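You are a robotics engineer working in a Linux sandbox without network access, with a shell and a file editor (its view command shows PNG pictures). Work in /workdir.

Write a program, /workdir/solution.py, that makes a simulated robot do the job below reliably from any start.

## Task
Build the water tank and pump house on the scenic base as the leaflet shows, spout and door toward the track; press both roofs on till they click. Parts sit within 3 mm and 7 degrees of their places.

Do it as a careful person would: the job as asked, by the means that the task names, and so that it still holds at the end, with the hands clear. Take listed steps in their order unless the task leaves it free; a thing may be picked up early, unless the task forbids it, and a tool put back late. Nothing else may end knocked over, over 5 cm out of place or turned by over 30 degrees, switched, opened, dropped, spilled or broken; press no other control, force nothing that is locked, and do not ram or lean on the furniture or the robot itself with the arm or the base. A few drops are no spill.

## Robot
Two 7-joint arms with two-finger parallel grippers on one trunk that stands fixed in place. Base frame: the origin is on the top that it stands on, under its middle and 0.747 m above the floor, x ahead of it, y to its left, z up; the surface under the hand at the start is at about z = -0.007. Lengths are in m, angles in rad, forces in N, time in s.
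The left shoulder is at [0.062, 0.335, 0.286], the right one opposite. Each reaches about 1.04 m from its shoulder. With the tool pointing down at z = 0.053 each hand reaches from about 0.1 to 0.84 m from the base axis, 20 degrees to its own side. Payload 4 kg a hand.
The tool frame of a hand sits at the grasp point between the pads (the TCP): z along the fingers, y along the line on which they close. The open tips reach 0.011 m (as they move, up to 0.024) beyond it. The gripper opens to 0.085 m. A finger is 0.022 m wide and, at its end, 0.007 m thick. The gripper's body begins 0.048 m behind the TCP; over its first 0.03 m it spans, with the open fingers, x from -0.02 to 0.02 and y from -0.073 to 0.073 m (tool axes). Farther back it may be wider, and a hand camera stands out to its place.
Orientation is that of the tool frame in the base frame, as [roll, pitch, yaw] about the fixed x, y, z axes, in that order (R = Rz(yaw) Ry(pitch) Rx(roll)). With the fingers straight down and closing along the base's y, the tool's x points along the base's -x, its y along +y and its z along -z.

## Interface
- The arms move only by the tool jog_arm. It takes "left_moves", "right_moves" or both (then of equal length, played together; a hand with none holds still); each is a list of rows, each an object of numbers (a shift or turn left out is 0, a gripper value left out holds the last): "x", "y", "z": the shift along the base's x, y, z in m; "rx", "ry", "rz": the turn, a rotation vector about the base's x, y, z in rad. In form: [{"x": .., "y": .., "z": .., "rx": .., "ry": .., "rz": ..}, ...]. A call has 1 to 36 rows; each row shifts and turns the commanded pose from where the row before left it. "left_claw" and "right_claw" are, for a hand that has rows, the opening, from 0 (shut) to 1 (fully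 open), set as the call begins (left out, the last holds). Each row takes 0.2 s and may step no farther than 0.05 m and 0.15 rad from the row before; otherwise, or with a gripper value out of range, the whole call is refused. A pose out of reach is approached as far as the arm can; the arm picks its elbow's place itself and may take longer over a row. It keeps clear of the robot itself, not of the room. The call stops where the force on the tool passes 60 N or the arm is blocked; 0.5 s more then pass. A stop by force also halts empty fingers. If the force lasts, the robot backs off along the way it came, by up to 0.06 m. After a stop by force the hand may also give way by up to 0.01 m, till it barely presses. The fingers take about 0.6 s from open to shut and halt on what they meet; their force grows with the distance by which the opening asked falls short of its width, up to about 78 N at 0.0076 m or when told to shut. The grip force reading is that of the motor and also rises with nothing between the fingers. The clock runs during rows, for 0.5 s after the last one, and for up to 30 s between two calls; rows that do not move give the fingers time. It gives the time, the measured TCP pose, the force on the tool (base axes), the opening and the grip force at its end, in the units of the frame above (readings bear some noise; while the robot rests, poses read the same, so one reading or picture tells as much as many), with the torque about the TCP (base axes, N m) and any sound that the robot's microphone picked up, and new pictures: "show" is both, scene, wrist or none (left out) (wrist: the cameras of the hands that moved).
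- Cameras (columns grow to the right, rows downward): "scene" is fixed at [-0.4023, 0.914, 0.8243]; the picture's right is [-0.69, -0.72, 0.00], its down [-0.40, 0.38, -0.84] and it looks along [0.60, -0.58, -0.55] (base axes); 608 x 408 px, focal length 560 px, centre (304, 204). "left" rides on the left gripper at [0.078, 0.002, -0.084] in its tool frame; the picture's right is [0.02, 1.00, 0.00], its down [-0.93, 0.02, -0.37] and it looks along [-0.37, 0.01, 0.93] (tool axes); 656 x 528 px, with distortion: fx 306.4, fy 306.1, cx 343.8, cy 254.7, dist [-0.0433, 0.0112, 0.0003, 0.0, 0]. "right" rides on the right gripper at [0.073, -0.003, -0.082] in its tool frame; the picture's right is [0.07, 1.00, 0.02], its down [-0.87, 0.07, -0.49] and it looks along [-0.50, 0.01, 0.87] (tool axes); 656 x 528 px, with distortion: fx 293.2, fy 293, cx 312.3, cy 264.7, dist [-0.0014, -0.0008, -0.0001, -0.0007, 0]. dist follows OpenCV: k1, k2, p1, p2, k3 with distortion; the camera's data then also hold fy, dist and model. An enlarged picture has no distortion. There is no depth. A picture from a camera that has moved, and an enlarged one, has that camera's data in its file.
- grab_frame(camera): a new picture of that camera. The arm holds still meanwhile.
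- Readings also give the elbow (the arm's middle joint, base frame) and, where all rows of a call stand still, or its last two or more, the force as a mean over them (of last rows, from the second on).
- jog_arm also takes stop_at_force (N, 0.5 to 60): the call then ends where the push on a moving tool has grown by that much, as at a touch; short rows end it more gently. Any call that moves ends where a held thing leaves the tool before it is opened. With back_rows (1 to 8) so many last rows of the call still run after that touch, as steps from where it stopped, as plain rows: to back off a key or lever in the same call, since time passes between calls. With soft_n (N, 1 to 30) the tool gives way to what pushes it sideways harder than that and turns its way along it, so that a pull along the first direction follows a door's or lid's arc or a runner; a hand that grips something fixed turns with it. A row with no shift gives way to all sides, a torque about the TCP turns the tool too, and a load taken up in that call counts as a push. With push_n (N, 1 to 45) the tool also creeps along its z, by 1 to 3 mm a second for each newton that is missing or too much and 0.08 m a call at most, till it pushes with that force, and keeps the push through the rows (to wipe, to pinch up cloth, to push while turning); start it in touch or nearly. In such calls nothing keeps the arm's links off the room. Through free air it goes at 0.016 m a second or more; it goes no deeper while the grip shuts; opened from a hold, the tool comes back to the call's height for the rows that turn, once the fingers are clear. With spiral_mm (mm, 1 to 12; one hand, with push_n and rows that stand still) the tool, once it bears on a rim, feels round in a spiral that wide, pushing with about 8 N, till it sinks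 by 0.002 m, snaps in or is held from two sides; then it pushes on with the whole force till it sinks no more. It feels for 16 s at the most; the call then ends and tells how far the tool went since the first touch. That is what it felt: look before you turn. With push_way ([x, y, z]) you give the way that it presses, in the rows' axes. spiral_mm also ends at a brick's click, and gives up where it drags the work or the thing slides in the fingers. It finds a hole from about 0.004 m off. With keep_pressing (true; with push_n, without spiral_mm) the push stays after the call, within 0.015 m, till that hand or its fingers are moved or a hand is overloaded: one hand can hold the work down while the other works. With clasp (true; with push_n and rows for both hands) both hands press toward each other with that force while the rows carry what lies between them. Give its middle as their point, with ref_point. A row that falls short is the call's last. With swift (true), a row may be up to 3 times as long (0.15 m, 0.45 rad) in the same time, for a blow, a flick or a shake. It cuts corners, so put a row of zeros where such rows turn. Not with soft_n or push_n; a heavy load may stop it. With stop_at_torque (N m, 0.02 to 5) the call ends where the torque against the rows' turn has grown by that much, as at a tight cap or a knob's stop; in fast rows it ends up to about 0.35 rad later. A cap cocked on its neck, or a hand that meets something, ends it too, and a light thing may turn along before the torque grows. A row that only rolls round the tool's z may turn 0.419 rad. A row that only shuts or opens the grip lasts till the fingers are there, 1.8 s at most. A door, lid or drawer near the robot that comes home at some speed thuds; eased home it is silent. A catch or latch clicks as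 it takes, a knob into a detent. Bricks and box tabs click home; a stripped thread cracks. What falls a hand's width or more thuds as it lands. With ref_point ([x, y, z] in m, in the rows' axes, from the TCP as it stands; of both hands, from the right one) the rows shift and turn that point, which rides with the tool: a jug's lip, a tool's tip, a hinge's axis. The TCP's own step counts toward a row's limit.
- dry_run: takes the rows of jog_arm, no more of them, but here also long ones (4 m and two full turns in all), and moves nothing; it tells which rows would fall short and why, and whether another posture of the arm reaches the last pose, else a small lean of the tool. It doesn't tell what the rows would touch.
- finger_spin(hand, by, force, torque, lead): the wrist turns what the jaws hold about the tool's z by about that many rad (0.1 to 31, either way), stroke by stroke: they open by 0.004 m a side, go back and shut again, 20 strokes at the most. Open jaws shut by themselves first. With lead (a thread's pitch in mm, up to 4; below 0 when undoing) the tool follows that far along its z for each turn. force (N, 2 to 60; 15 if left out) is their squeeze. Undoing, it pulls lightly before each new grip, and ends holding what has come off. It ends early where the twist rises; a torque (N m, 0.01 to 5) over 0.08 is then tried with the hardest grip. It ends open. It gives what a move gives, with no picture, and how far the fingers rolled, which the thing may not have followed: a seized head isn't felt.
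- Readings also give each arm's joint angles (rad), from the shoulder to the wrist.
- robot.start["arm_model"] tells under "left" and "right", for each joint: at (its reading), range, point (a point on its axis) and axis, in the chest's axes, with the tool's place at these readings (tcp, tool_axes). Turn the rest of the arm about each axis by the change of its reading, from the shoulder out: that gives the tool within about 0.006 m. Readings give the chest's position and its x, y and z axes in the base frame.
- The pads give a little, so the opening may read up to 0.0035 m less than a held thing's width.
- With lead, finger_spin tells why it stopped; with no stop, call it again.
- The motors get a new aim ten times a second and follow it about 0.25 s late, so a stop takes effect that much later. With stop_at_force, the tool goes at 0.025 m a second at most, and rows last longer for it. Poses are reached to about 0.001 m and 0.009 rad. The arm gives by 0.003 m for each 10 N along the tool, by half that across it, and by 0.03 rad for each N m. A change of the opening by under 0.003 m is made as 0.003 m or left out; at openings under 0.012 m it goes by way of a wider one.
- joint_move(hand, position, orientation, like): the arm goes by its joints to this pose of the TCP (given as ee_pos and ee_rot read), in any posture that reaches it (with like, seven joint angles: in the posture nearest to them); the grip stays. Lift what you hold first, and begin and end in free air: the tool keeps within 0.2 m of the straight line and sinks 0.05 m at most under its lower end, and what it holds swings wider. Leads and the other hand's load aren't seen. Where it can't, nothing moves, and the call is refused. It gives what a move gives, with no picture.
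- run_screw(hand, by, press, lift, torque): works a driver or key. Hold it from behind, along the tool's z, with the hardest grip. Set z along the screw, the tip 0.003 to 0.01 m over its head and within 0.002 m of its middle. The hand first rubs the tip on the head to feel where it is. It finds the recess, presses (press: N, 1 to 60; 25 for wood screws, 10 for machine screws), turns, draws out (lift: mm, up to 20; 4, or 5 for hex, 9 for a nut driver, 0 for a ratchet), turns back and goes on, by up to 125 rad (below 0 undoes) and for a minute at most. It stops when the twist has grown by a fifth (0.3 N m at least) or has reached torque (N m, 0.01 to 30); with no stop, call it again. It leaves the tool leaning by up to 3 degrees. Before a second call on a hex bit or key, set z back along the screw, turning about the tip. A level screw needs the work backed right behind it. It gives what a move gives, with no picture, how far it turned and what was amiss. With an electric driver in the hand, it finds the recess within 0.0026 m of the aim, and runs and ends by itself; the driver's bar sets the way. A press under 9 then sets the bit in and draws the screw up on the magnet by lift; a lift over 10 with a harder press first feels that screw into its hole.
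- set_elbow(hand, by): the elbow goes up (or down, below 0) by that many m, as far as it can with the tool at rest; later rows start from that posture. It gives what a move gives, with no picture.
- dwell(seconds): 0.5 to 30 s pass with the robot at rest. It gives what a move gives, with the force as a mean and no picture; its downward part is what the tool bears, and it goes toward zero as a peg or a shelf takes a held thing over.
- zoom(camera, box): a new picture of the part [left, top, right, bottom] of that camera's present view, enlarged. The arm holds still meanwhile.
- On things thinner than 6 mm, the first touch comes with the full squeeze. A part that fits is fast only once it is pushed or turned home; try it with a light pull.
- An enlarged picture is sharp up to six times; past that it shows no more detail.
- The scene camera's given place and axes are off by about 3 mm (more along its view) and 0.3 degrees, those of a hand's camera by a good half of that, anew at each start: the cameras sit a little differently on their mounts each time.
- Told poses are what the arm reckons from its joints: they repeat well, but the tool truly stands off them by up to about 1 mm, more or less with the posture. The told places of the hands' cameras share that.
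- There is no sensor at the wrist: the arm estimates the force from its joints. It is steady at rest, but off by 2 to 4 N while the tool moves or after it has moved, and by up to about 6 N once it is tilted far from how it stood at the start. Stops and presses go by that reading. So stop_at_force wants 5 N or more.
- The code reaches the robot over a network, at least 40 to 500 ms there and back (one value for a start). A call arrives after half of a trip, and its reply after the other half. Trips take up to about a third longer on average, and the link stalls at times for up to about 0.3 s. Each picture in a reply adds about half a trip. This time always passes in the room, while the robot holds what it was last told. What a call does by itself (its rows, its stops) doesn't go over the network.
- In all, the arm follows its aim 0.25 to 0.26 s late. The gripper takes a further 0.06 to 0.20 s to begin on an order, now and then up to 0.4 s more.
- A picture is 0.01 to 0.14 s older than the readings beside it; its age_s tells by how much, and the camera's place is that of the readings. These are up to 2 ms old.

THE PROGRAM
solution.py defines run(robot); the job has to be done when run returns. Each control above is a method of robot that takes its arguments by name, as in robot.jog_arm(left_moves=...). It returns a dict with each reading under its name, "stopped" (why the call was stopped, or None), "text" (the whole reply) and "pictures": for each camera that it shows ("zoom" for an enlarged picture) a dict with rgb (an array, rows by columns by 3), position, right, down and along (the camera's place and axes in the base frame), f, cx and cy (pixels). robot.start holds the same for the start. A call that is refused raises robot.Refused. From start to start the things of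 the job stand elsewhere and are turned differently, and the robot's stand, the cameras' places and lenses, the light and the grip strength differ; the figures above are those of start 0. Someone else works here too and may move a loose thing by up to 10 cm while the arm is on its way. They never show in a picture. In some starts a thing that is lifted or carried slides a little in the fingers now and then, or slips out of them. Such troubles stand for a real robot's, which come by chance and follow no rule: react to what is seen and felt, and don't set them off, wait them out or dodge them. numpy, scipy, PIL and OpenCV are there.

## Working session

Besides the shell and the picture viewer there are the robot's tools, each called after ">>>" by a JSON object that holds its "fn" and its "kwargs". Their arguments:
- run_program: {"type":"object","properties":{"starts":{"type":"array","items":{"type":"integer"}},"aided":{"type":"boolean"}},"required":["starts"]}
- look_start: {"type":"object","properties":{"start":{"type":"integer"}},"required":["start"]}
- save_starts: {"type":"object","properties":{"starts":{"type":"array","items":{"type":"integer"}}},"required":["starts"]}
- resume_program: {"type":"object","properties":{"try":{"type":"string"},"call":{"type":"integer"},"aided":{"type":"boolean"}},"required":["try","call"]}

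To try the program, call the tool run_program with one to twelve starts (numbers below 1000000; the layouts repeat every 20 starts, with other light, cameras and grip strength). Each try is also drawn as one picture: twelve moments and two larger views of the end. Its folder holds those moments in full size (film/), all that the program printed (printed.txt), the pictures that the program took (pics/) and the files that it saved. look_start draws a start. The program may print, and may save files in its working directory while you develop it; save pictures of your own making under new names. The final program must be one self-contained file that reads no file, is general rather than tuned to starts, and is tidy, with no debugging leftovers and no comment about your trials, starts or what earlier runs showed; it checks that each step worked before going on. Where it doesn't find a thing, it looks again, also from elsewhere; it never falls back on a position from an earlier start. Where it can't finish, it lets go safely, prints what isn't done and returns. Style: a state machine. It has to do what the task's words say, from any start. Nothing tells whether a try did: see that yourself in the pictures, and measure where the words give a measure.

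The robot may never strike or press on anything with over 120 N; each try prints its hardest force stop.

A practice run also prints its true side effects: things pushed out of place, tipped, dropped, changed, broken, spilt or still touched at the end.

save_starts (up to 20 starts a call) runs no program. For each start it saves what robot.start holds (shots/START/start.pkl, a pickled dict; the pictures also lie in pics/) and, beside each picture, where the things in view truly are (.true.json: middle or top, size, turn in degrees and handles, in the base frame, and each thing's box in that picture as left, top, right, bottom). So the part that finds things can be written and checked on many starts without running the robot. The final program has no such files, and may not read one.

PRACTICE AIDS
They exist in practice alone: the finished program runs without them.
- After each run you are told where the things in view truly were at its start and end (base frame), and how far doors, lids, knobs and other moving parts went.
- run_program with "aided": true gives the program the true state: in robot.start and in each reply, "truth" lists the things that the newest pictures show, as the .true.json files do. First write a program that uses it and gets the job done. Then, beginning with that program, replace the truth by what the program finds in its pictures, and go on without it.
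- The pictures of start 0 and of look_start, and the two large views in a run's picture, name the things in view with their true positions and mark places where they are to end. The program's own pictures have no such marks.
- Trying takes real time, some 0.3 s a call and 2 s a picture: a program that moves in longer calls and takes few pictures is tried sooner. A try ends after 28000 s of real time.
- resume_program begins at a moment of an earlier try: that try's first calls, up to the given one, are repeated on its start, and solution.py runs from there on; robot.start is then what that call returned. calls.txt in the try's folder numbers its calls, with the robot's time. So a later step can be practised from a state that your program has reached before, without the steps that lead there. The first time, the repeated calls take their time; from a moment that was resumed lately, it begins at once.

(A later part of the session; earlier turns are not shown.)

View /workdir/runs/050_start7208/film.png

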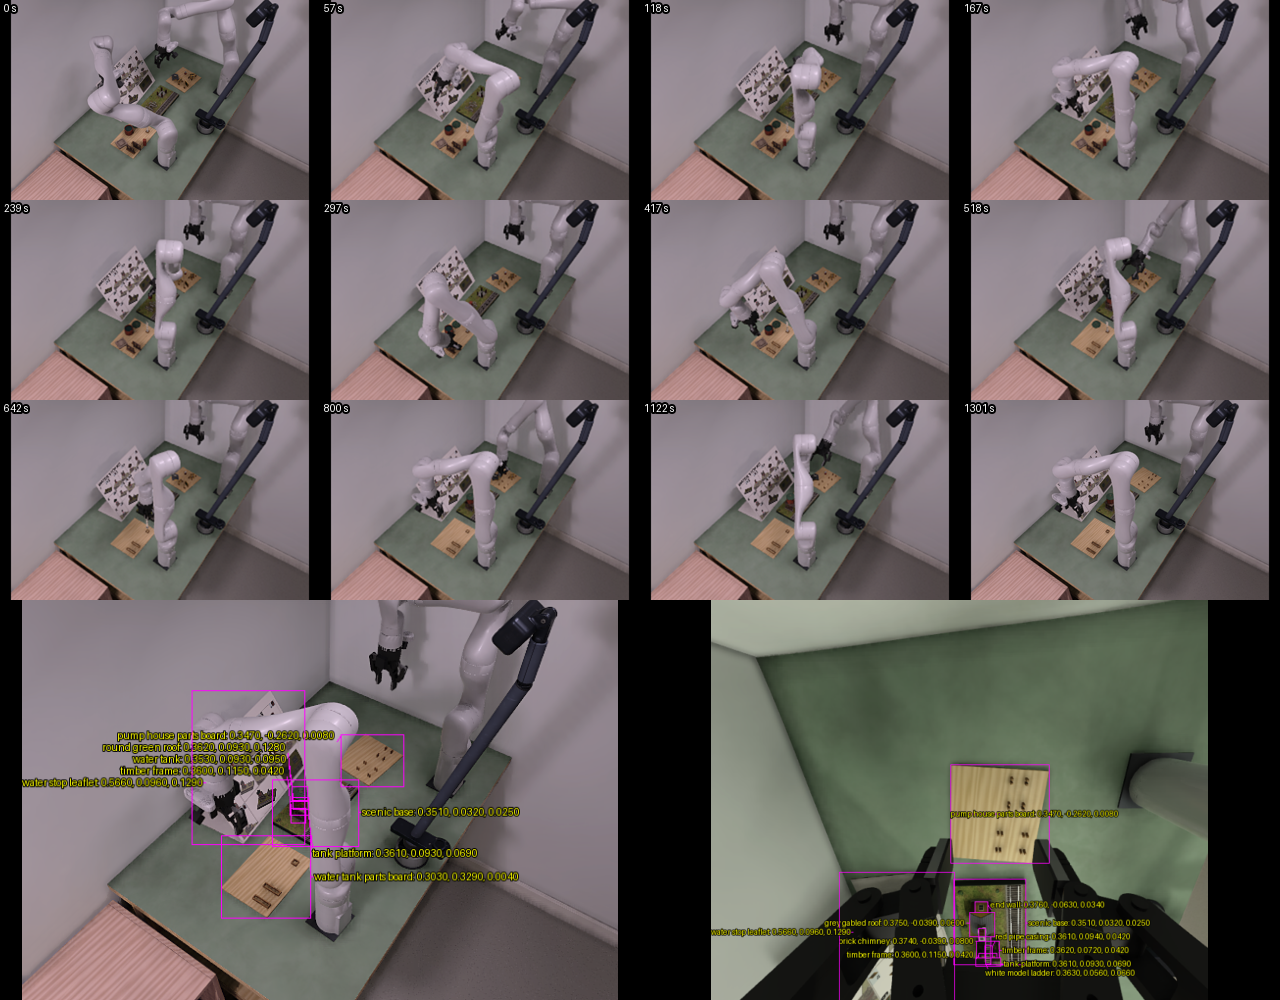

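```bash
cd /workdir; cmp solution.py dev/final_v5.py && echo same; wc -l solution.py; ls runs | tail -12; df -h /workdir | tail -1
```

```text
same
2315 solution.py
046_start7110
047_start7110
048_start7110
049_start1028
050_start7204
050_start7208
050_start7210
050_start7212
050_start7213
050_start7215
050_start7216
050_start7218
/dev/vda        252G   16G   67G  19% /
```

>>> {"fn": "run_program", "kwargs": {"starts": [7300,7301,7302,7303,7305,7306]}}

```text
start 7300: the program ran to its end; ended at 1204 s after 605 calls; force stops 0; side effects: none; picture: runs/051_start7300/film.png
truly, at the start (base frame, m): scenic base middle [0.367, 0.012, 0.019], turned -85.0 degrees; red pipe casing middle [0.2, 0.379, 0.016], turned -131.0 degrees; timber frame middle [0.272, 0.374, 0.022], turned 96.0 degrees; timber frame middle [0.269, 0.34, 0.022], turned 95.0 degrees; tank platform middle [0.32, 0.415, 0.004], turned 17.0 degrees; water tank middle [0.342, 0.306, 0.02], turned 113.0 degrees; white model ladder middle [0.277, 0.233, 0.045], turned -85.0 degrees; door wall middle [0.285, -0.224, 0.015], turned -115.0 degrees; two-window wall middle [0.326, -0.211, 0.015], turned 23.0 degrees; end wall middle [0.306, -0.316, 0.015], turned 48.0 degrees; end wall middle [0.319, -0.34, 0.015], turned 5.0 degrees; brick chimney middle [0.408, -0.327, 0.009], turned -1.0 degrees; round green roof middle [0.379, 0.232, 0.012], turned 11.0 degrees; grey gabled roof middle [0.413, -0.234, 0.01], turned -172.0 degrees; water tank parts board middle [0.313, 0.308, 0.0], turned -85.0 degrees; water stop leaflet middle [0.594, -0.038, 0.125], turned -84.0 degrees
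truly, at the end (base frame, m): scenic base middle [0.367, 0.012, 0.019], turned -85.0 degrees; red pipe casing middle [0.376, 0.071, 0.035], turned 5.0 degrees; timber frame middle [0.377, 0.051, 0.035], turned 95.0 degrees; timber frame middle [0.374, 0.091, 0.035], turned -85.0 degrees; tank platform middle [0.375, 0.07, 0.06], turned -85.0 degrees; water tank middle [0.367, 0.069, 0.085], turned -85.0 degrees; white model ladder middle [0.379, 0.035, 0.058], turned -85.0 degrees; door wall middle [0.374, -0.054, 0.028], turned -85.0 degrees; end wall middle [0.389, -0.03, 0.028], turned 5.0 degrees; end wall middle [0.394, -0.076, 0.028], turned 5.0 degrees; brick chimney middle [0.392, -0.053, 0.07], turned 5.0 degrees; round green roof middle [0.375, 0.07, 0.115], turned -2.0 degrees; grey gabled roof middle [0.391, -0.053, 0.052], turned -85.0 degrees; pump house parts board middle [0.346, -0.263, 0.003], turned -85.0 degrees; water tank parts board middle [0.313, 0.309, 0.0], turned -86.0 degrees; water stop leaflet middle [0.594, -0.038, 0.125], turned -84.0 degrees
The water tank and the pump house are built.

start 7301: the program ran to its end; ended at 1209 s after 593 calls; force stops 0; side effects: none; picture: runs/051_start7301/film.png
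truly, at the start (base frame, m): scenic base middle [0.366, 0.014, 0.023], turned -92.0 degrees; red pipe casing middle [0.249, 0.455, 0.021], turned 0.0 degrees; timber frame middle [0.313, 0.386, 0.027], turned 84.0 degrees; timber frame middle [0.305, 0.331, 0.027], turned 77.0 degrees; tank platform middle [0.389, 0.39, 0.007], turned 7.0 degrees; water tank middle [0.382, 0.301, 0.025], turned 12.0 degrees; white model ladder middle [0.301, 0.241, 0.05], turned -92.0 degrees; door wall middle [0.294, -0.183, 0.019], turned 69.0 degrees; two-window wall middle [0.316, -0.216, 0.019], turned 73.0 degrees; end wall middle [0.308, -0.258, 0.019], turned 166.0 degrees; end wall middle [0.302, -0.317, 0.019], turned 67.0 degrees; brick chimney middle [0.323, -0.368, 0.007], turned -98.0 degrees; round green roof middle [0.38, 0.216, 0.016], turned 151.0 degrees; grey gabled roof middle [0.396, -0.244, 0.014], turned 19.0 degrees; water stop leaflet middle [0.584, -0.031, 0.128], turned -96.0 degrees; pump house parts board middle [0.33, -0.245, 0.006], turned -101.0 degrees
truly, at the end (base frame, m): scenic base middle [0.366, 0.015, 0.023], turned -92.0 degrees; red pipe casing middle [0.382, 0.074, 0.04], turned -92.0 degrees; timber frame middle [0.382, 0.053, 0.04], turned -92.0 degrees; timber frame middle [0.383, 0.096, 0.04], turned -93.0 degrees; tank platform middle [0.383, 0.075, 0.067], turned -92.0 degrees; water tank middle [0.375, 0.075, 0.092], turned -92.0 degrees; white model ladder middle [0.381, 0.037, 0.064], turned -92.0 degrees; door wall middle [0.365, -0.056, 0.032], turned 88.0 degrees; two-window wall middle [0.401, -0.057, 0.032], turned 88.0 degrees; end wall middle [0.384, -0.032, 0.032], turned 178.0 degrees; end wall middle [0.382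, -0.08, 0.032], turned -1.0 degrees; brick chimney middle [0.383, -0.056, 0.077], turned -93.0 degrees; round green roof middle [0.383, 0.074, 0.125], turned 112.0 degrees; grey gabled roof middle [0.383, -0.056, 0.058], turned 88.0 degrees; water tank parts board middle [0.348, 0.315, 0.003], turned -92.0 degrees; pump house parts board middle [0.33, -0.245, 0.006], turned -101.0 degrees
The water tank and the pump house are built.

start 7302: the program ran to its end; ended at 1631 s after 783 calls; force stops 0; side effects: none; picture: runs/051_start7302/film.png
truly, at the start (base frame, m): scenic base middle [0.36, 0.05, 0.028], turned -79.0 degrees; red pipe casing middle [0.166, 0.337, 0.026], turned 68.0 degrees; timber frame middle [0.214, 0.398, 0.032], turned 118.0 degrees; timber frame middle [0.221, 0.369, 0.032], turned 101.0 degrees; tank platform middle [0.306, 0.464, 0.012], turned 83.0 degrees; water tank middle [0.342, 0.35, 0.03], turned 180.0 degrees; white model ladder middle [0.244, 0.252, 0.057], turned -79.0 degrees; door wall middle [0.372, -0.154, 0.024], turned 40.0 degrees; two-window wall middle [0.334, -0.179, 0.024], turned -73.0 degrees; end wall middle [0.368, -0.262, 0.024], turned -59.0 degrees; end wall middle [0.363, -0.302, 0.024], turned -87.0 degrees; brick chimney middle [0.426, -0.304, 0.017], turned -25.0 degrees; round green roof middle [0.436, -0.163, 0.021], turned 5.0 degrees; grey gabled roof middle [0.335, 0.235, 0.019], turned -83.0 degrees; pump house parts board middle [0.388, -0.216, 0.011], turned -82.0 degrees; water stop leaflet middle [0.572, 0.139, 0.132], turned -80.0 degrees
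truly, at the end (base frame, m): scenic base middle [0.36, 0.05, 0.028], turned -79.0 degrees; red pipe casing middle [0.362, 0.115, 0.046], turned -169.0 degrees; timber frame middle [0.367, 0.093, 0.046], turned 101.0 degrees; timber frame middle [0.358, 0.137, 0.046], turned 101.0 degrees; tank platform middle [0.363, 0.115, 0.074], turned 101.0 degrees; water tank middle [0.353, 0.113, 0.101], turned -79.0 degrees; white model ladder middle [0.369, 0.077, 0.071], turned -79.0 degrees; door wall middle [0.375, -0.022, 0.038], turned 101.0 degrees; two-window wall middle [0.412, -0.014, 0.038], turned -79.0 degrees; end wall middle [0.389, 0.007, 0.038], turned 11.0 degrees; end wall middle [0.399, -0.043, 0.038], turned -169.0 degrees; brick chimney middle [0.394, -0.018, 0.085], turned 11.0 degrees; round green roof middle [0.362, 0.115, 0.135], turned 43.0 degrees; grey gabled roof middle [0.394, -0.018, 0.065], turned 101.0 degrees; water tank parts board middle [0.274, 0.339, 0.007], turned -79.0 degrees; pump house parts board middle [0.388, -0.216, 0.011], turned -82.0 degrees
carry: stopped (left hand): the held thing left the tool; the commanded pose is now the measured one
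take: stopped in row 2 (right hand): the held thing left the tool; the commanded pose is now the measured one
take: there is no clear way
take: there is no clear way
The water tank and the pump house are built.

start 7303: the program ran to its end; ended at 1455 s after 742 calls; force stops 0; side effects: none; picture: runs/051_start7303/film.png
truly, at the start (base frame, m): scenic base middle [0.388, 0.025, 0.024], turned -78.0 degrees; red pipe casing middle [0.214, 0.413, 0.027], turned 17.0 degrees; timber frame middle [0.233, 0.39, 0.028], turned 103.0 degrees; timber frame middle [0.243, 0.34, 0.028], turned 102.0 degrees; tank platform middle [0.347, 0.444, 0.006], turned -157.0 degrees; water tank middle [0.364, 0.331, 0.026], turned 56.0 degrees; white model ladder middle [0.268, 0.226, 0.052], turned -78.0 degrees; door wall middle [0.4, -0.222, 0.019], turned -29.0 degrees; two-window wall middle [0.35, -0.224, 0.019], turned 171.0 degrees; end wall middle [0.378, -0.304, 0.019], turned 102.0 degrees; end wall middle [0.387, -0.339, 0.019], turned -125.0 degrees; brick chimney middle [0.477, -0.359, 0.013], turned -20.0 degrees; round green roof middle [0.362, 0.253, 0.017], turned 108.0 degrees; grey gabled roof middle [0.471, -0.204, 0.014], turned -152.0 degrees; water stop leaflet middle [0.602, 0.029, 0.128], turned -74.0 degrees; pump house parts board middle [0.413, -0.271, 0.006], turned -89.0 degrees
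truly, at the end (base frame, m): scenic base middle [0.388, 0.025, 0.024], turned -78.0 degrees; red pipe casing middle [0.389, 0.089, 0.041], turned 12.0 degrees; timber frame middle [0.393, 0.067, 0.042], turned -78.0 degrees; timber frame middle [0.384, 0.111, 0.042], turned 102.0 degrees; tank platform middle [0.388, 0.088, 0.069], turned 102.0 degrees; water tank middle [0.379, 0.086, 0.095], turned -78.0 degrees; white model ladder middle [0.398, 0.052, 0.066], turned -78.0 degrees; door wall middle [0.405, -0.045, 0.033], turned 102.0 degrees; end wall middle [0.429, -0.065, 0.033], turned -168.0 degrees; brick chimney middle [0.424, -0.041, 0.079], turned 12.0 degrees; round green roof middle [0.388, 0.088, 0.129], turned 92.0 degrees; grey gabled roof middle [0.423, -0.041, 0.06], turned -78.0 degrees; pump house parts board middle [0.413, -0.271, 0.006], turned -89.0 degrees; water tank parts board middle [0.296, 0.312, 0.003], turned -78.0 degrees
check: the tank platform does not sit in its place
take: the fingers missed the gabled roof
inspect: the gabled roof is not where it seemed to be
The water tank and the pump house are built.

start 7305: the program ran to its end; ended at 1292 s after 666 calls; force stops 0; side effects: none; picture: runs/051_start7305/film.png
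truly, at the start (base frame, m): scenic base middle [0.31, 0.02, 0.019], turned -96.0 degrees; red pipe casing middle [0.245, 0.298, 0.023], turned -73.0 degrees; timber frame middle [0.292, 0.397, 0.023], turned 97.0 degrees; timber frame middle [0.28, 0.364, 0.023], turned 85.0 degrees; tank platform middle [0.403, 0.402, 0.003], turned -150.0 degrees; water tank middle [0.345, 0.336, 0.021], turned -84.0 degrees; white model ladder middle [0.271, 0.246, 0.048], turned -95.0 degrees; door wall middle [0.207, -0.208, 0.015], turned 78.0 degrees; two-window wall middle [0.269, -0.226, 0.015], turned 83.0 degrees; end wall middle [0.216, -0.293, 0.015], turned 168.0 degrees; end wall middle [0.206, -0.341, 0.015], turned 48.0 degrees; brick chimney middle [0.244, -0.169, 0.008], turned 13.0 degrees; round green roof middle [0.367, 0.252, 0.012], turned 170.0 degrees; grey gabled roof middle [0.342, -0.276, 0.01], turned 95.0 degrees; water stop leaflet middle [0.512, -0.061, 0.123], turned -96.0 degrees; water tank parts board middle [0.323, 0.322, -0.002], turned -95.0 degrees
truly, at the end (base frame, m): scenic base middle [0.31, 0.02, 0.019], turned -96.0 degrees; red pipe casing middle [0.331, 0.081, 0.037], turned -6.0 degrees; timber frame middle [0.329, 0.059, 0.037], turned -96.0 degrees; timber frame middle [0.333, 0.104, 0.037], turned -96.0 degrees; tank platform middle [0.331, 0.081, 0.065], turned -96.0 degrees; water tank middle [0.321, 0.083, 0.091], turned -96.0 degrees; white model ladder middle [0.327, 0.043, 0.062], turned -97.0 degrees; door wall middle [0.304, -0.053, 0.029], turned -96.0 degrees; two-window wall middle [0.342, -0.057, 0.029], turned -96.0 degrees; end wall middle [0.32, -0.08, 0.029], turned 174.0 degrees; brick chimney middle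 [0.323, -0.055, 0.075], turned 84.0 degrees; round green roof middle [0.33, 0.082, 0.125], turned 124.0 degrees; grey gabled roof middle [0.323, -0.055, 0.056], turned 83.0 degrees; water tank parts board middle [0.323, 0.322, -0.002], turned -95.0 degrees; pump house parts board middle [0.259, -0.269, 0.002], turned -102.0 degrees; water stop leaflet middle [0.512, -0.061, 0.123], turned -96.0 degrees
The water tank and the pump house are built.

start 7306: the program ran to its end; ended at 1307 s after 629 calls; force stops 0; side effects: none; picture: runs/051_start7306/film.png
truly, at the start (base frame, m): scenic base middle [0.385, 0.024, 0.023], turned -94.0 degrees; red pipe casing middle [0.356, 0.321, 0.026], turned 124.0 degrees; timber frame middle [0.329, 0.441, 0.027], turned 88.0 degrees; timber frame middle [0.333, 0.368, 0.027], turned 86.0 degrees; tank platform middle [0.431, 0.408, 0.007], turned 4.0 degrees; water tank middle [0.418, 0.295, 0.025], turned 76.0 degrees; white model ladder middle [0.325, 0.25, 0.051], turned -94.0 degrees; door wall middle [0.316, -0.195, 0.018], turned 72.0 degrees; two-window wall middle [0.372, -0.206, 0.018], turned 61.0 degrees; end wall middle [0.301, -0.293, 0.018], turned -125.0 degrees; end wall middle [0.305, -0.332, 0.018], turned 50.0 degrees; brick chimney middle [0.378, -0.283, 0.012], turned 176.0 degrees; round green roof middle [0.442, -0.257, 0.016], turned 21.0 degrees; grey gabled roof middle [0.438, 0.221, 0.013], turned 69.0 degrees; water stop leaflet middle [0.614, 0.004, 0.127], turned -94.0 degrees; pump house parts board middle [0.361, -0.261, 0.005], turned -108.0 degrees
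truly, at the end (base frame, m): scenic base middle [0.386, 0.024, 0.023], turned -94.0 degrees; red pipe casing middle [0.404, 0.087, 0.041], turned 176.0 degrees; timber frame middle [0.402, 0.064, 0.041], turned -94.0 degrees; timber frame middle [0.406, 0.109, 0.041], turned -93.0 degrees; tank platform middle [0.404, 0.086, 0.069], turned -94.0 degrees; water tank middle [0.394, 0.086, 0.095], turned -94.0 degrees; white model ladder middle [0.401, 0.048, 0.065], turned -94.0 degrees; door wall middle [0.382, -0.049, 0.033], turned 86.0 degrees; two-window wall middle [0.42, -0.052, 0.033], turned 86.0 degrees; end wall middle [0.403, -0.025, 0.033], turned 177.0 degrees; end wall middle [0.399, -0.075, 0.033], turned -4.0 degrees; brick chimney middle [0.401, -0.05, 0.079], turned 177.0 degrees; round green roof middle [0.403, 0.086, 0.129], turned 54.0 degrees; grey gabled roof middle [0.401, -0.05, 0.059], turned -94.0 degrees; water tank parts board middle [0.376, 0.326, 0.002], turned -94.0 degrees; pump house parts board middle [0.36, -0.261, 0.005], turned -108.0 degrees
The water tank and the pump house are built.
```

```bash
cd /workdir; ls runs/051_start7301 runs/051_start7301/film; cat dev/zp.py; grep -n -i "door" solution.py | head -20
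```

```text
runs/051_start7301:
calls.txt
film
film.png
pics
printed.txt
solution.py

runs/051_start7301/film:
00_0s.png
01_38s.png
02_92s.png
03_131s.png
04_202s.png
05_296s.png
06_372s.png
07_515s.png
08_642s.png
09_805s.png
10_1105s.png
11_1209s.png
"""zp.py RUN lo hi [cols]: montage of the zoom pictures of calls lo..hi -> /tmp/o.png"""
import glob,sys
from PIL import Image
r='/workdir/runs/'+sys.argv[1];lo,hi=int(sys.argv[2]),int(sys.argv[3]);n=int(sys.argv[4]) if len(sys.argv)>4 else 3
Z=[int(l.split()[0]) for l in open(r+'/calls.txt') if l.split()[3]=='zoom']
sel=[(z,p) for z,p in zip(Z,sorted(glob.glob(r+'/pics/*_zoom.png'),key=lambda p:int(p.split('/')[-1].split('_')[0]))) if lo<=z<=hi]
print([(z,p.split('/')[-1][:-9]) for z,p in sel])
W,H=394,316;im=Image.new('RGB',(W*n,H*-(-len(sel)//n)))
for k,(z,p) in enumerate(sel): im.paste(Image.open(p).resize((W,H)),(k%n*W,k//n*H))
im.save('/tmp/o.png')
274:    "door": ((-0.50, -0.58, 3.5), (0.22, 0.22, 0.7)),
372:def wall_solids(length, windows=(), door=False):
378:    if door:
379:        solids += [box(19, 4.1, (6.6, 31.5), "post"), box(16.6, 4.35, (6.6, 30.3), "door")]
488:DOOR_WALL = wall_kind("door wall", 44, door=True)
491:WALLS = (DOOR_WALL, BACK_WALL, END_WALL)
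1170:    Step(DOOR_WALL, HOUSE_SITE, (0, -18.5, 0), 36),
```

View /workdir/runs/051_start7301/film.png

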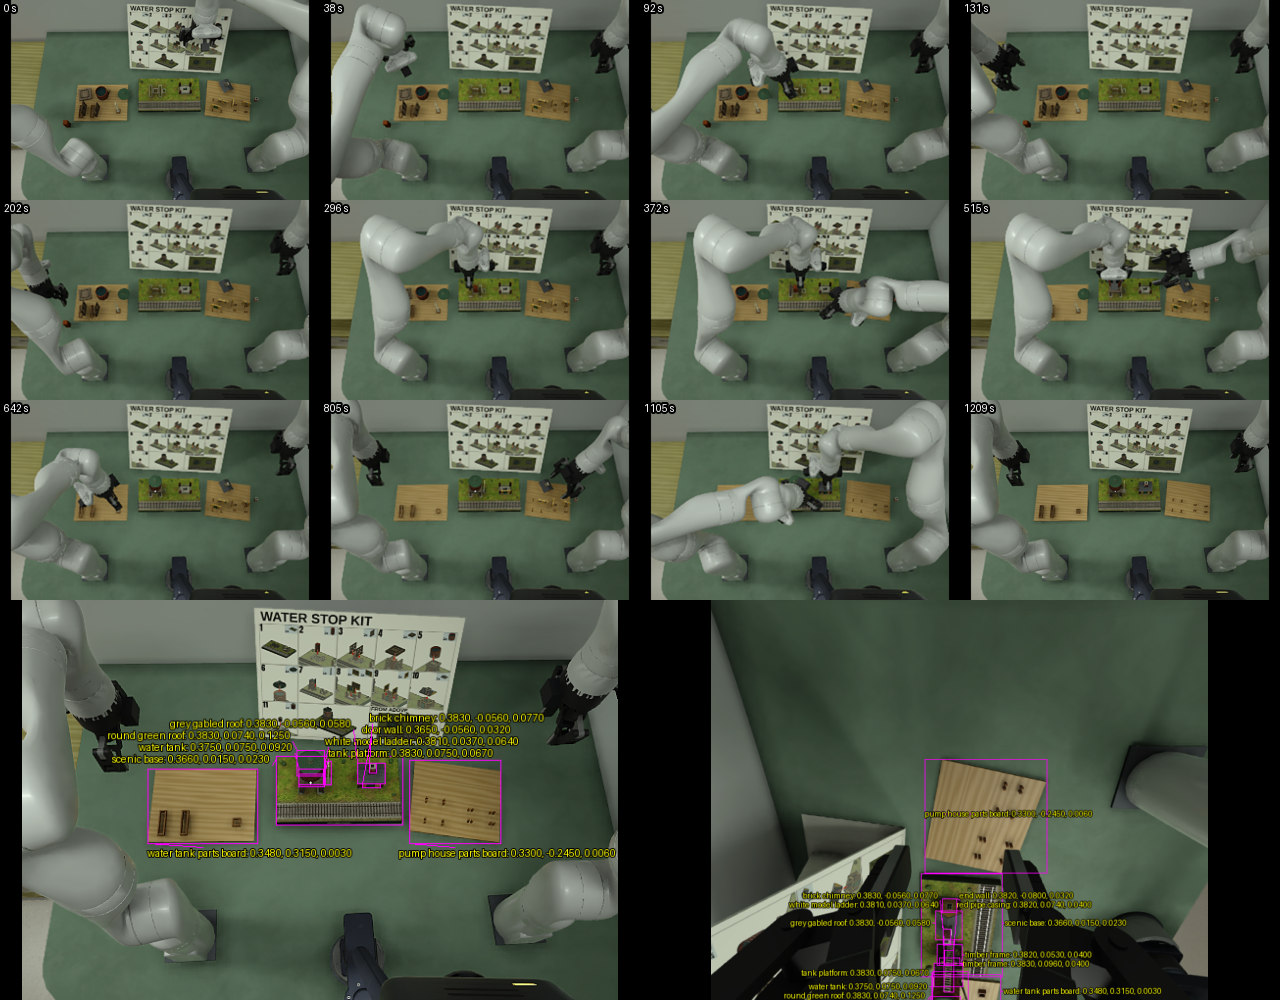

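```bash
cd /workdir/dev; python zp.py 051_start7301 555 593 4
```

```text
[(555, '603'), (556, '604'), (560, '608'), (563, '611'), (564, '612'), (567, '616'), (578, '627'), (579, '628'), (582, '631'), (583, '632'), (590, '639'), (591, '640')]
```

View /tmp/o.png

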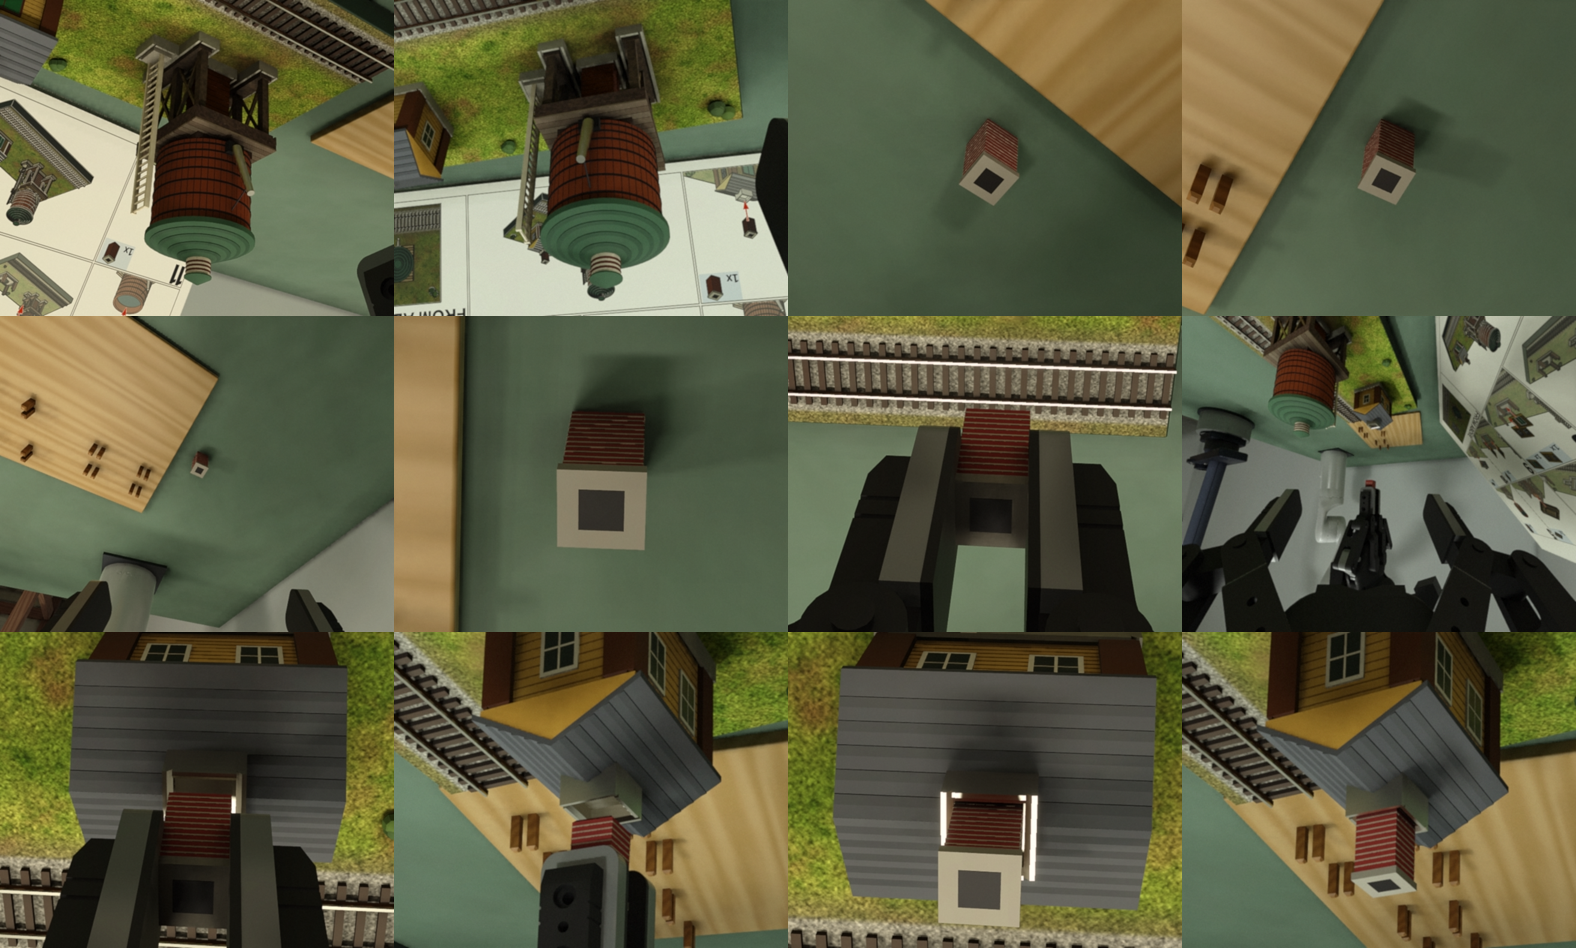

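>>> {"fn": "run_program", "kwargs": {"starts": [7307,7309,7311,7314,7317,7319]}}

```text
start 7307: the program ran to its end; ended at 1334 s after 638 calls; force stops 0; side effects: none; picture: runs/052_start7307/film.png
truly, at the start (base frame, m): scenic base middle [0.375, 0.004, 0.023], turned -103.0 degrees; red pipe casing middle [0.364, 0.293, 0.027], turned -95.0 degrees; timber frame middle [0.389, 0.4, 0.027], turned 77.0 degrees; timber frame middle [0.36, 0.334, 0.027], turned 67.0 degrees; tank platform middle [0.458, 0.383, 0.007], turned 83.0 degrees; water tank middle [0.456, 0.298, 0.025], turned 51.0 degrees; white model ladder middle [0.351, 0.236, 0.052], turned -103.0 degrees; door wall middle [0.271, -0.193, 0.019], turned 77.0 degrees; two-window wall middle [0.316, -0.206, 0.019], turned 83.0 degrees; end wall middle [0.248, -0.28, 0.019], turned 161.0 degrees; brick chimney middle [0.33, -0.277, 0.013], turned 19.0 degrees; round green roof middle [0.458, 0.171, 0.016], turned 164.0 degrees; grey gabled roof middle [0.401, -0.187, 0.014], turned 37.0 degrees; water stop leaflet middle [0.598, 0.049, 0.127], turned -100.0 degrees; water tank parts board middle [0.413, 0.303, 0.002], turned -103.0 degrees; pump house parts board middle [0.293, -0.261, 0.006], turned -109.0 degrees
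truly, at the end (base frame, m): scenic base middle [0.375, 0.004, 0.023], turned -103.0 degrees; red pipe casing middle [0.403, 0.062, 0.041], turned -13.0 degrees; timber frame middle [0.398, 0.04, 0.042], turned -103.0 degrees; timber frame middle [0.408, 0.084, 0.042], turned -103.0 degrees; tank platform middle [0.404, 0.062, 0.069], turned -103.0 degrees; water tank middle [0.395, 0.064, 0.096], turned -102.0 degrees; white model ladder middle [0.394, 0.024, 0.066], turned -103.0 degrees; door wall middle [0.36, -0.068, 0.033], turned 77.0 degrees; end wall middle [0.384, -0.048, 0.033], turned -12.0 degrees; end wall middle [0.373, -0.096, 0.033], turned 167.0 degrees; brick chimney middle [0.379, -0.072, 0.08], turned -11.0 degrees; round green roof middle [0.404, 0.062, 0.13], turned 127.0 degrees; grey gabled roof middle [0.378, -0.072, 0.06], turned 77.0 degrees; water tank parts board middle [0.413, 0.303, 0.002], turned -103.0 degrees; pump house parts board middle [0.293, -0.261, 0.006], turned -109.0 degrees
The water tank and the pump house are built.

start 7309: the program ran to its end; ended at 1392 s after 640 calls; force stops 0; side effects: none; picture: runs/052_start7309/film.png
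truly, at the start (base frame, m): scenic base middle [0.327, 0.009, 0.021], turned -92.0 degrees; red pipe casing middle [0.201, 0.309, 0.018], turned -62.0 degrees; timber frame middle [0.26, 0.41, 0.024], turned 85.0 degrees; timber frame middle [0.261, 0.321, 0.024], turned 69.0 degrees; tank platform middle [0.349, 0.446, 0.003], turned -178.0 degrees; water tank middle [0.336, 0.293, 0.022], turned 103.0 degrees; white model ladder middle [0.26, 0.236, 0.048], turned -92.0 degrees; door wall middle [0.238, -0.223, 0.016], turned 41.0 degrees; two-window wall middle [0.275, -0.219, 0.016], turned 45.0 degrees; end wall middle [0.244, -0.298, 0.017], turned -43.0 degrees; end wall middle [0.257, -0.332, 0.017], turned -127.0 degrees; brick chimney middle [0.306, -0.24, 0.01], turned -100.0 degrees; round green roof middle [0.33, 0.219, 0.014], turned -31.0 degrees; grey gabled roof middle [0.333, -0.181, 0.012], turned -92.0 degrees; water stop leaflet middle [0.541, 0.093, 0.126], turned -95.0 degrees; water tank parts board middle [0.305, 0.31, 0.001], turned -92.0 degrees
truly, at the end (base frame, m): scenic base middle [0.327, 0.007, 0.021], turned -92.0 degrees; red pipe casing middle [0.342, 0.066, 0.038], turned 89.0 degrees; timber frame middle [0.342, 0.045, 0.038], turned -92.0 degrees; timber frame middle [0.343, 0.088, 0.038], turned -92.0 degrees; tank platform middle [0.343, 0.066, 0.064], turned 89.0 degrees; water tank middle [0.335, 0.066, 0.089], turned -91.0 degrees; white model ladder middle [0.341, 0.03, 0.061], turned -93.0 degrees; door wall middle [0.327, -0.063, 0.03], turned 88.0 degrees; end wall middle [0.345, -0.039, 0.03], turned -2.0 degrees; end wall middle [0.344, -0.086, 0.03], turned 178.0 degrees; brick chimney middle [0.344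, -0.063, 0.074], turned -90.0 degrees; round green roof middle [0.343, 0.066, 0.121], turned -57.0 degrees; grey gabled roof middle [0.344, -0.063, 0.055], turned -92.0 degrees; water tank parts board middle [0.305, 0.31, 0.001], turned -92.0 degrees; pump house parts board middle [0.301, -0.265, 0.004], turned -86.0 degrees; water stop leaflet middle [0.541, 0.093, 0.126], turned -95.0 degrees
The water tank and the pump house are built.

start 7311: the program ran to its end; ended at 1306 s after 624 calls; force stops 0; side effects: none; picture: runs/052_start7311/film.png
truly, at the start (base frame, m): scenic base middle [0.315, -0.033, 0.027], turned -85.0 degrees; red pipe casing middle [0.212, 0.271, 0.031], turned -87.0 degrees; timber frame middle [0.181, 0.368, 0.031], turned 104.0 degrees; timber frame middle [0.206, 0.299, 0.031], turned -85.0 degrees; tank platform middle [0.33, 0.358, 0.01], turned -44.0 degrees; water tank middle [0.324, 0.17, 0.029], turned -68.0 degrees; white model ladder middle [0.218, 0.176, 0.056], turned -85.0 degrees; door wall middle [0.239, -0.307, 0.022], turned 165.0 degrees; two-window wall middle [0.206, -0.314, 0.022], turned 136.0 degrees; end wall middle [0.243, -0.389, 0.022], turned 98.0 degrees; end wall middle [0.281, -0.44, 0.022], turned -40.0 degrees; brick chimney middle [0.347, -0.404, 0.015], turned -17.0 degrees; round green roof middle [0.306, 0.278, 0.019], turned 37.0 degrees; grey gabled roof middle [0.329, -0.296, 0.017], turned -109.0 degrees; water stop leaflet middle [0.521, -0.073, 0.13], turned -84.0 degrees; water tank parts board middle [0.258, 0.263, 0.005], turned -85.0 degrees
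truly, at the end (base frame, m): scenic base middle [0.315, -0.033, 0.027], turned -85.0 degrees; red pipe casing middle [0.324, 0.034, 0.045], turned -174.0 degrees; timber frame middle [0.326, 0.01, 0.046], turned 95.0 degrees; timber frame middle [0.322, 0.057, 0.046], turned -85.0 degrees; tank platform middle [0.324, 0.034, 0.074], turned -84.0 degrees; water tank middle [0.314, 0.033, 0.102], turned -84.0 degrees; white model ladder middle [0.327, -0.006, 0.071], turned -84.0 degrees; door wall middle [0.324, -0.109, 0.037], turned 95.0 degrees; two-window wall middle [0.363, -0.105, 0.037], turned 95.0 degrees; end wall middle [0.341, -0.082, 0.037], turned -175.0 degrees; end wall middle [0.346, -0.133, 0.037], turned 6.0 degrees; brick chimney middle [0.343, -0.107, 0.085], turned 5.0 degrees; round green roof middle [0.323, 0.034, 0.137], turned 3.0 degrees; grey gabled roof middle [0.343, -0.107, 0.065], turned -84.0 degrees; pump house parts board middle [0.279, -0.353, 0.009], turned -80.0 degrees; water tank parts board middle [0.258, 0.263, 0.005], turned -85.0 degrees
The water tank and the pump house are built.

start 7314: the program ran to its end; ended at 1577 s after 718 calls; force stops 0; side effects: none; picture: runs/052_start7314/film.png
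truly, at the start (base frame, m): scenic base middle [0.37, 0.01, 0.017], turned -102.0 degrees; red pipe casing middle [0.285, 0.318, -0.001], turned 88.0 degrees; timber frame middle [0.38, 0.399, 0.02], turned 78.0 degrees; timber frame middle [0.37, 0.353, 0.02], turned 78.0 degrees; tank platform middle [0.49, 0.4, 0.0], turned 27.0 degrees; water tank middle [0.445, 0.214, 0.018], turned 62.0 degrees; white model ladder middle [0.347, 0.246, 0.043], turned -102.0 degrees; door wall middle [0.27, -0.231, 0.013], turned 126.0 degrees; two-window wall middle [0.223, -0.217, 0.013], turned 84.0 degrees; end wall middle [0.213, -0.269, 0.013], turned 116.0 degrees; end wall middle [0.193, -0.315, 0.013], turned 135.0 degrees; brick chimney middle [0.228, -0.162, 0.007], turned -93.0 degrees; round green roof middle [0.434, 0.313, 0.01], turned -151.0 degrees; grey gabled roof middle [0.368, -0.277, 0.003], turned 166.0 degrees; water stop leaflet middle [0.601, 0.029, 0.123], turned -104.0 degrees; water tank parts board middle [0.404, 0.309, -0.003], turned -102.0 degrees
truly, at the end (base frame, m): scenic base middle [0.371, 0.01, 0.017], turned -102.0 degrees; red pipe casing middle [0.396, 0.064, 0.033], turned -102.0 degrees; timber frame middle [0.392, 0.044, 0.033], turned -102.0 degrees; timber frame middle [0.401, 0.084, 0.033], turned -102.0 degrees; tank platform middle [0.397, 0.063, 0.059], turned 78.0 degrees; water tank middle [0.389, 0.066, 0.084], turned -102.0 degrees; white model ladder middle [0.389, 0.029, 0.056], turned 78.0 degrees; door wall middle [0.358, -0.057, 0.026], turned 78.0 degrees; two-window wall middle [0.392, -0.065, 0.026], turned -102.0 degrees; end wall middle [0.37, -0.083, 0.026], turned 168.0 degrees; brick chimney middle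 [0.375, -0.06, 0.069], turned -12.0 degrees; round green roof middle [0.397, 0.064, 0.115], turned 164.0 degrees; grey gabled roof middle [0.375, -0.061, 0.05], turned -102.0 degrees; water tank parts board middle [0.403, 0.31, -0.003], turned -102.0 degrees; pump house parts board middle [0.259, -0.268, 0.001], turned -110.0 degrees
take: the fingers missed the round roof
inspect: the round roof is not where it seemed to be
carry: the door wall is not in the fingers as expected
The water tank and the pump house are built.

start 7317: the program ran to its end; ended at 1388 s after 680 calls; force stops 0; side effects: none; picture: runs/052_start7317/film.png
truly, at the start (base frame, m): scenic base middle [0.348, -0.043, 0.018], turned -101.0 degrees; red pipe casing middle [0.276, 0.291, 0.016], turned -65.0 degrees; timber frame middle [0.351, 0.346, 0.022], turned 79.0 degrees; timber frame middle [0.335, 0.317, 0.022], turned 78.0 degrees; tank platform middle [0.447, 0.374, 0.002], turned -58.0 degrees; water tank middle [0.402, 0.241, 0.02], turned -142.0 degrees; white model ladder middle [0.321, 0.194, 0.045], turned -101.0 degrees; door wall middle [0.215, -0.277, 0.014], turned -140.0 degrees; two-window wall middle [0.244, -0.282, 0.014], turned 21.0 degrees; end wall middle [0.228, -0.343, 0.014], turned -127.0 degrees; end wall middle [0.21, -0.399, 0.014], turned -89.0 degrees; brick chimney middle [0.22, -0.313, 0.009], turned 68.0 degrees; round green roof middle [0.445, 0.135, 0.01], turned 167.0 degrees; grey gabled roof middle [0.274, -0.411, 0.01], turned -28.0 degrees; water stop leaflet middle [0.563, -0.108, 0.125], turned -100.0 degrees; water tank parts board middle [0.376, 0.257, -0.001], turned -101.0 degrees
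truly, at the end (base frame, m): scenic base middle [0.348, -0.043, 0.018], turned -101.0 degrees; red pipe casing middle [0.372, 0.011, 0.035], turned -11.0 degrees; timber frame middle [0.368, -0.009, 0.035], turned -101.0 degrees; timber frame middle [0.376, 0.031, 0.035], turned -101.0 degrees; tank platform middle [0.373, 0.011, 0.06], turned -101.0 degrees; water tank middle [0.365, 0.012, 0.085], turned -101.0 degrees; white model ladder middle [0.365, -0.023, 0.058], turned -102.0 degrees; door wall middle [0.337, -0.11, 0.028], turned -101.0 degrees; end wall middle [0.358, -0.09, 0.028], turned 169.0 degrees; end wall middle [0.349, -0.135, 0.028], turned -12.0 degrees; brick chimney middle [0.353, -0.112, 0.07], turned -11.0 degrees; round green roof middle [0.373, 0.011, 0.116], turned 160.0 degrees; grey gabled roof middle [0.353, -0.113, 0.052], turned 79.0 degrees; pump house parts board middle [0.251, -0.328, 0.002], turned -95.0 degrees; water tank parts board middle [0.376, 0.257, -0.001], turned -101.0 degrees; water stop leaflet middle [0.563, -0.108, 0.125], turned -100.0 degrees
viewpoint: there is no clear way
The water tank and the pump house are built.

start 7319: the program ran to its end; ended at 1306 s after 631 calls; force stops 0; side effects: none; picture: runs/052_start7319/film.png
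truly, at the start (base frame, m): scenic base middle [0.402, -0.041, 0.019], turned -77.0 degrees; red pipe casing middle [0.19, 0.273, 0.017], turned 50.0 degrees; timber frame middle [0.266, 0.303, 0.023], turned 119.0 degrees; timber frame middle [0.254, 0.257, 0.023], turned 103.0 degrees; tank platform middle [0.311, 0.369, 0.003], turned -101.0 degrees; water tank middle [0.359, 0.272, 0.021], turned 49.0 degrees; white model ladder middle [0.285, 0.17, 0.045], turned -76.0 degrees; door wall middle [0.42, -0.264, 0.015], turned 33.0 degrees; two-window wall middle [0.375, -0.264, 0.015], turned -118.0 degrees; end wall middle [0.419, -0.323, 0.015], turned 101.0 degrees; end wall middle [0.426, -0.368, 0.015], turned -134.0 degrees; brick chimney middle [0.492, -0.361, 0.009], turned -162.0 degrees; round green roof middle [0.361, 0.16, 0.012], turned -114.0 degrees; grey gabled roof middle [0.477, -0.272, 0.01], turned -17.0 degrees; water stop leaflet middle [0.636, -0.059, 0.126], turned -74.0 degrees; pump house parts board middle [0.443, -0.298, 0.003], turned -82.0 degrees
truly, at the end (base frame, m): scenic base middle [0.402, -0.041, 0.019], turned -77.0 degrees; red pipe casing middle [0.401, 0.018, 0.035], turned 13.0 degrees; timber frame middle [0.406, -0.002, 0.035], turned 103.0 degrees; timber frame middle [0.397, 0.037, 0.035], turned 103.0 degrees; tank platform middle [0.402, 0.018, 0.06], turned -76.0 degrees; water tank middle [0.393, 0.016, 0.085], turned -76.0 degrees; white model ladder middle [0.41, -0.017, 0.058], turned -77.0 degrees; door wall middle [0.418, -0.106, 0.028], turned 104.0 degrees; end wall middle [0.44, -0.123, 0.028], turned -167.0 degrees; brick chimney middle [0.435, -0.101, 0.07], turned -167.0 degrees; round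 green roof middle [0.401, 0.018, 0.115], turned -112.0 degrees; grey gabled roof middle [0.435, -0.102, 0.052], turned 103.0 degrees; pump house parts board middle [0.443, -0.298, 0.003], turned -82.0 degrees; water tank parts board middle [0.308, 0.25, 0.0], turned -76.0 degrees
The water tank and the pump house are built.
```

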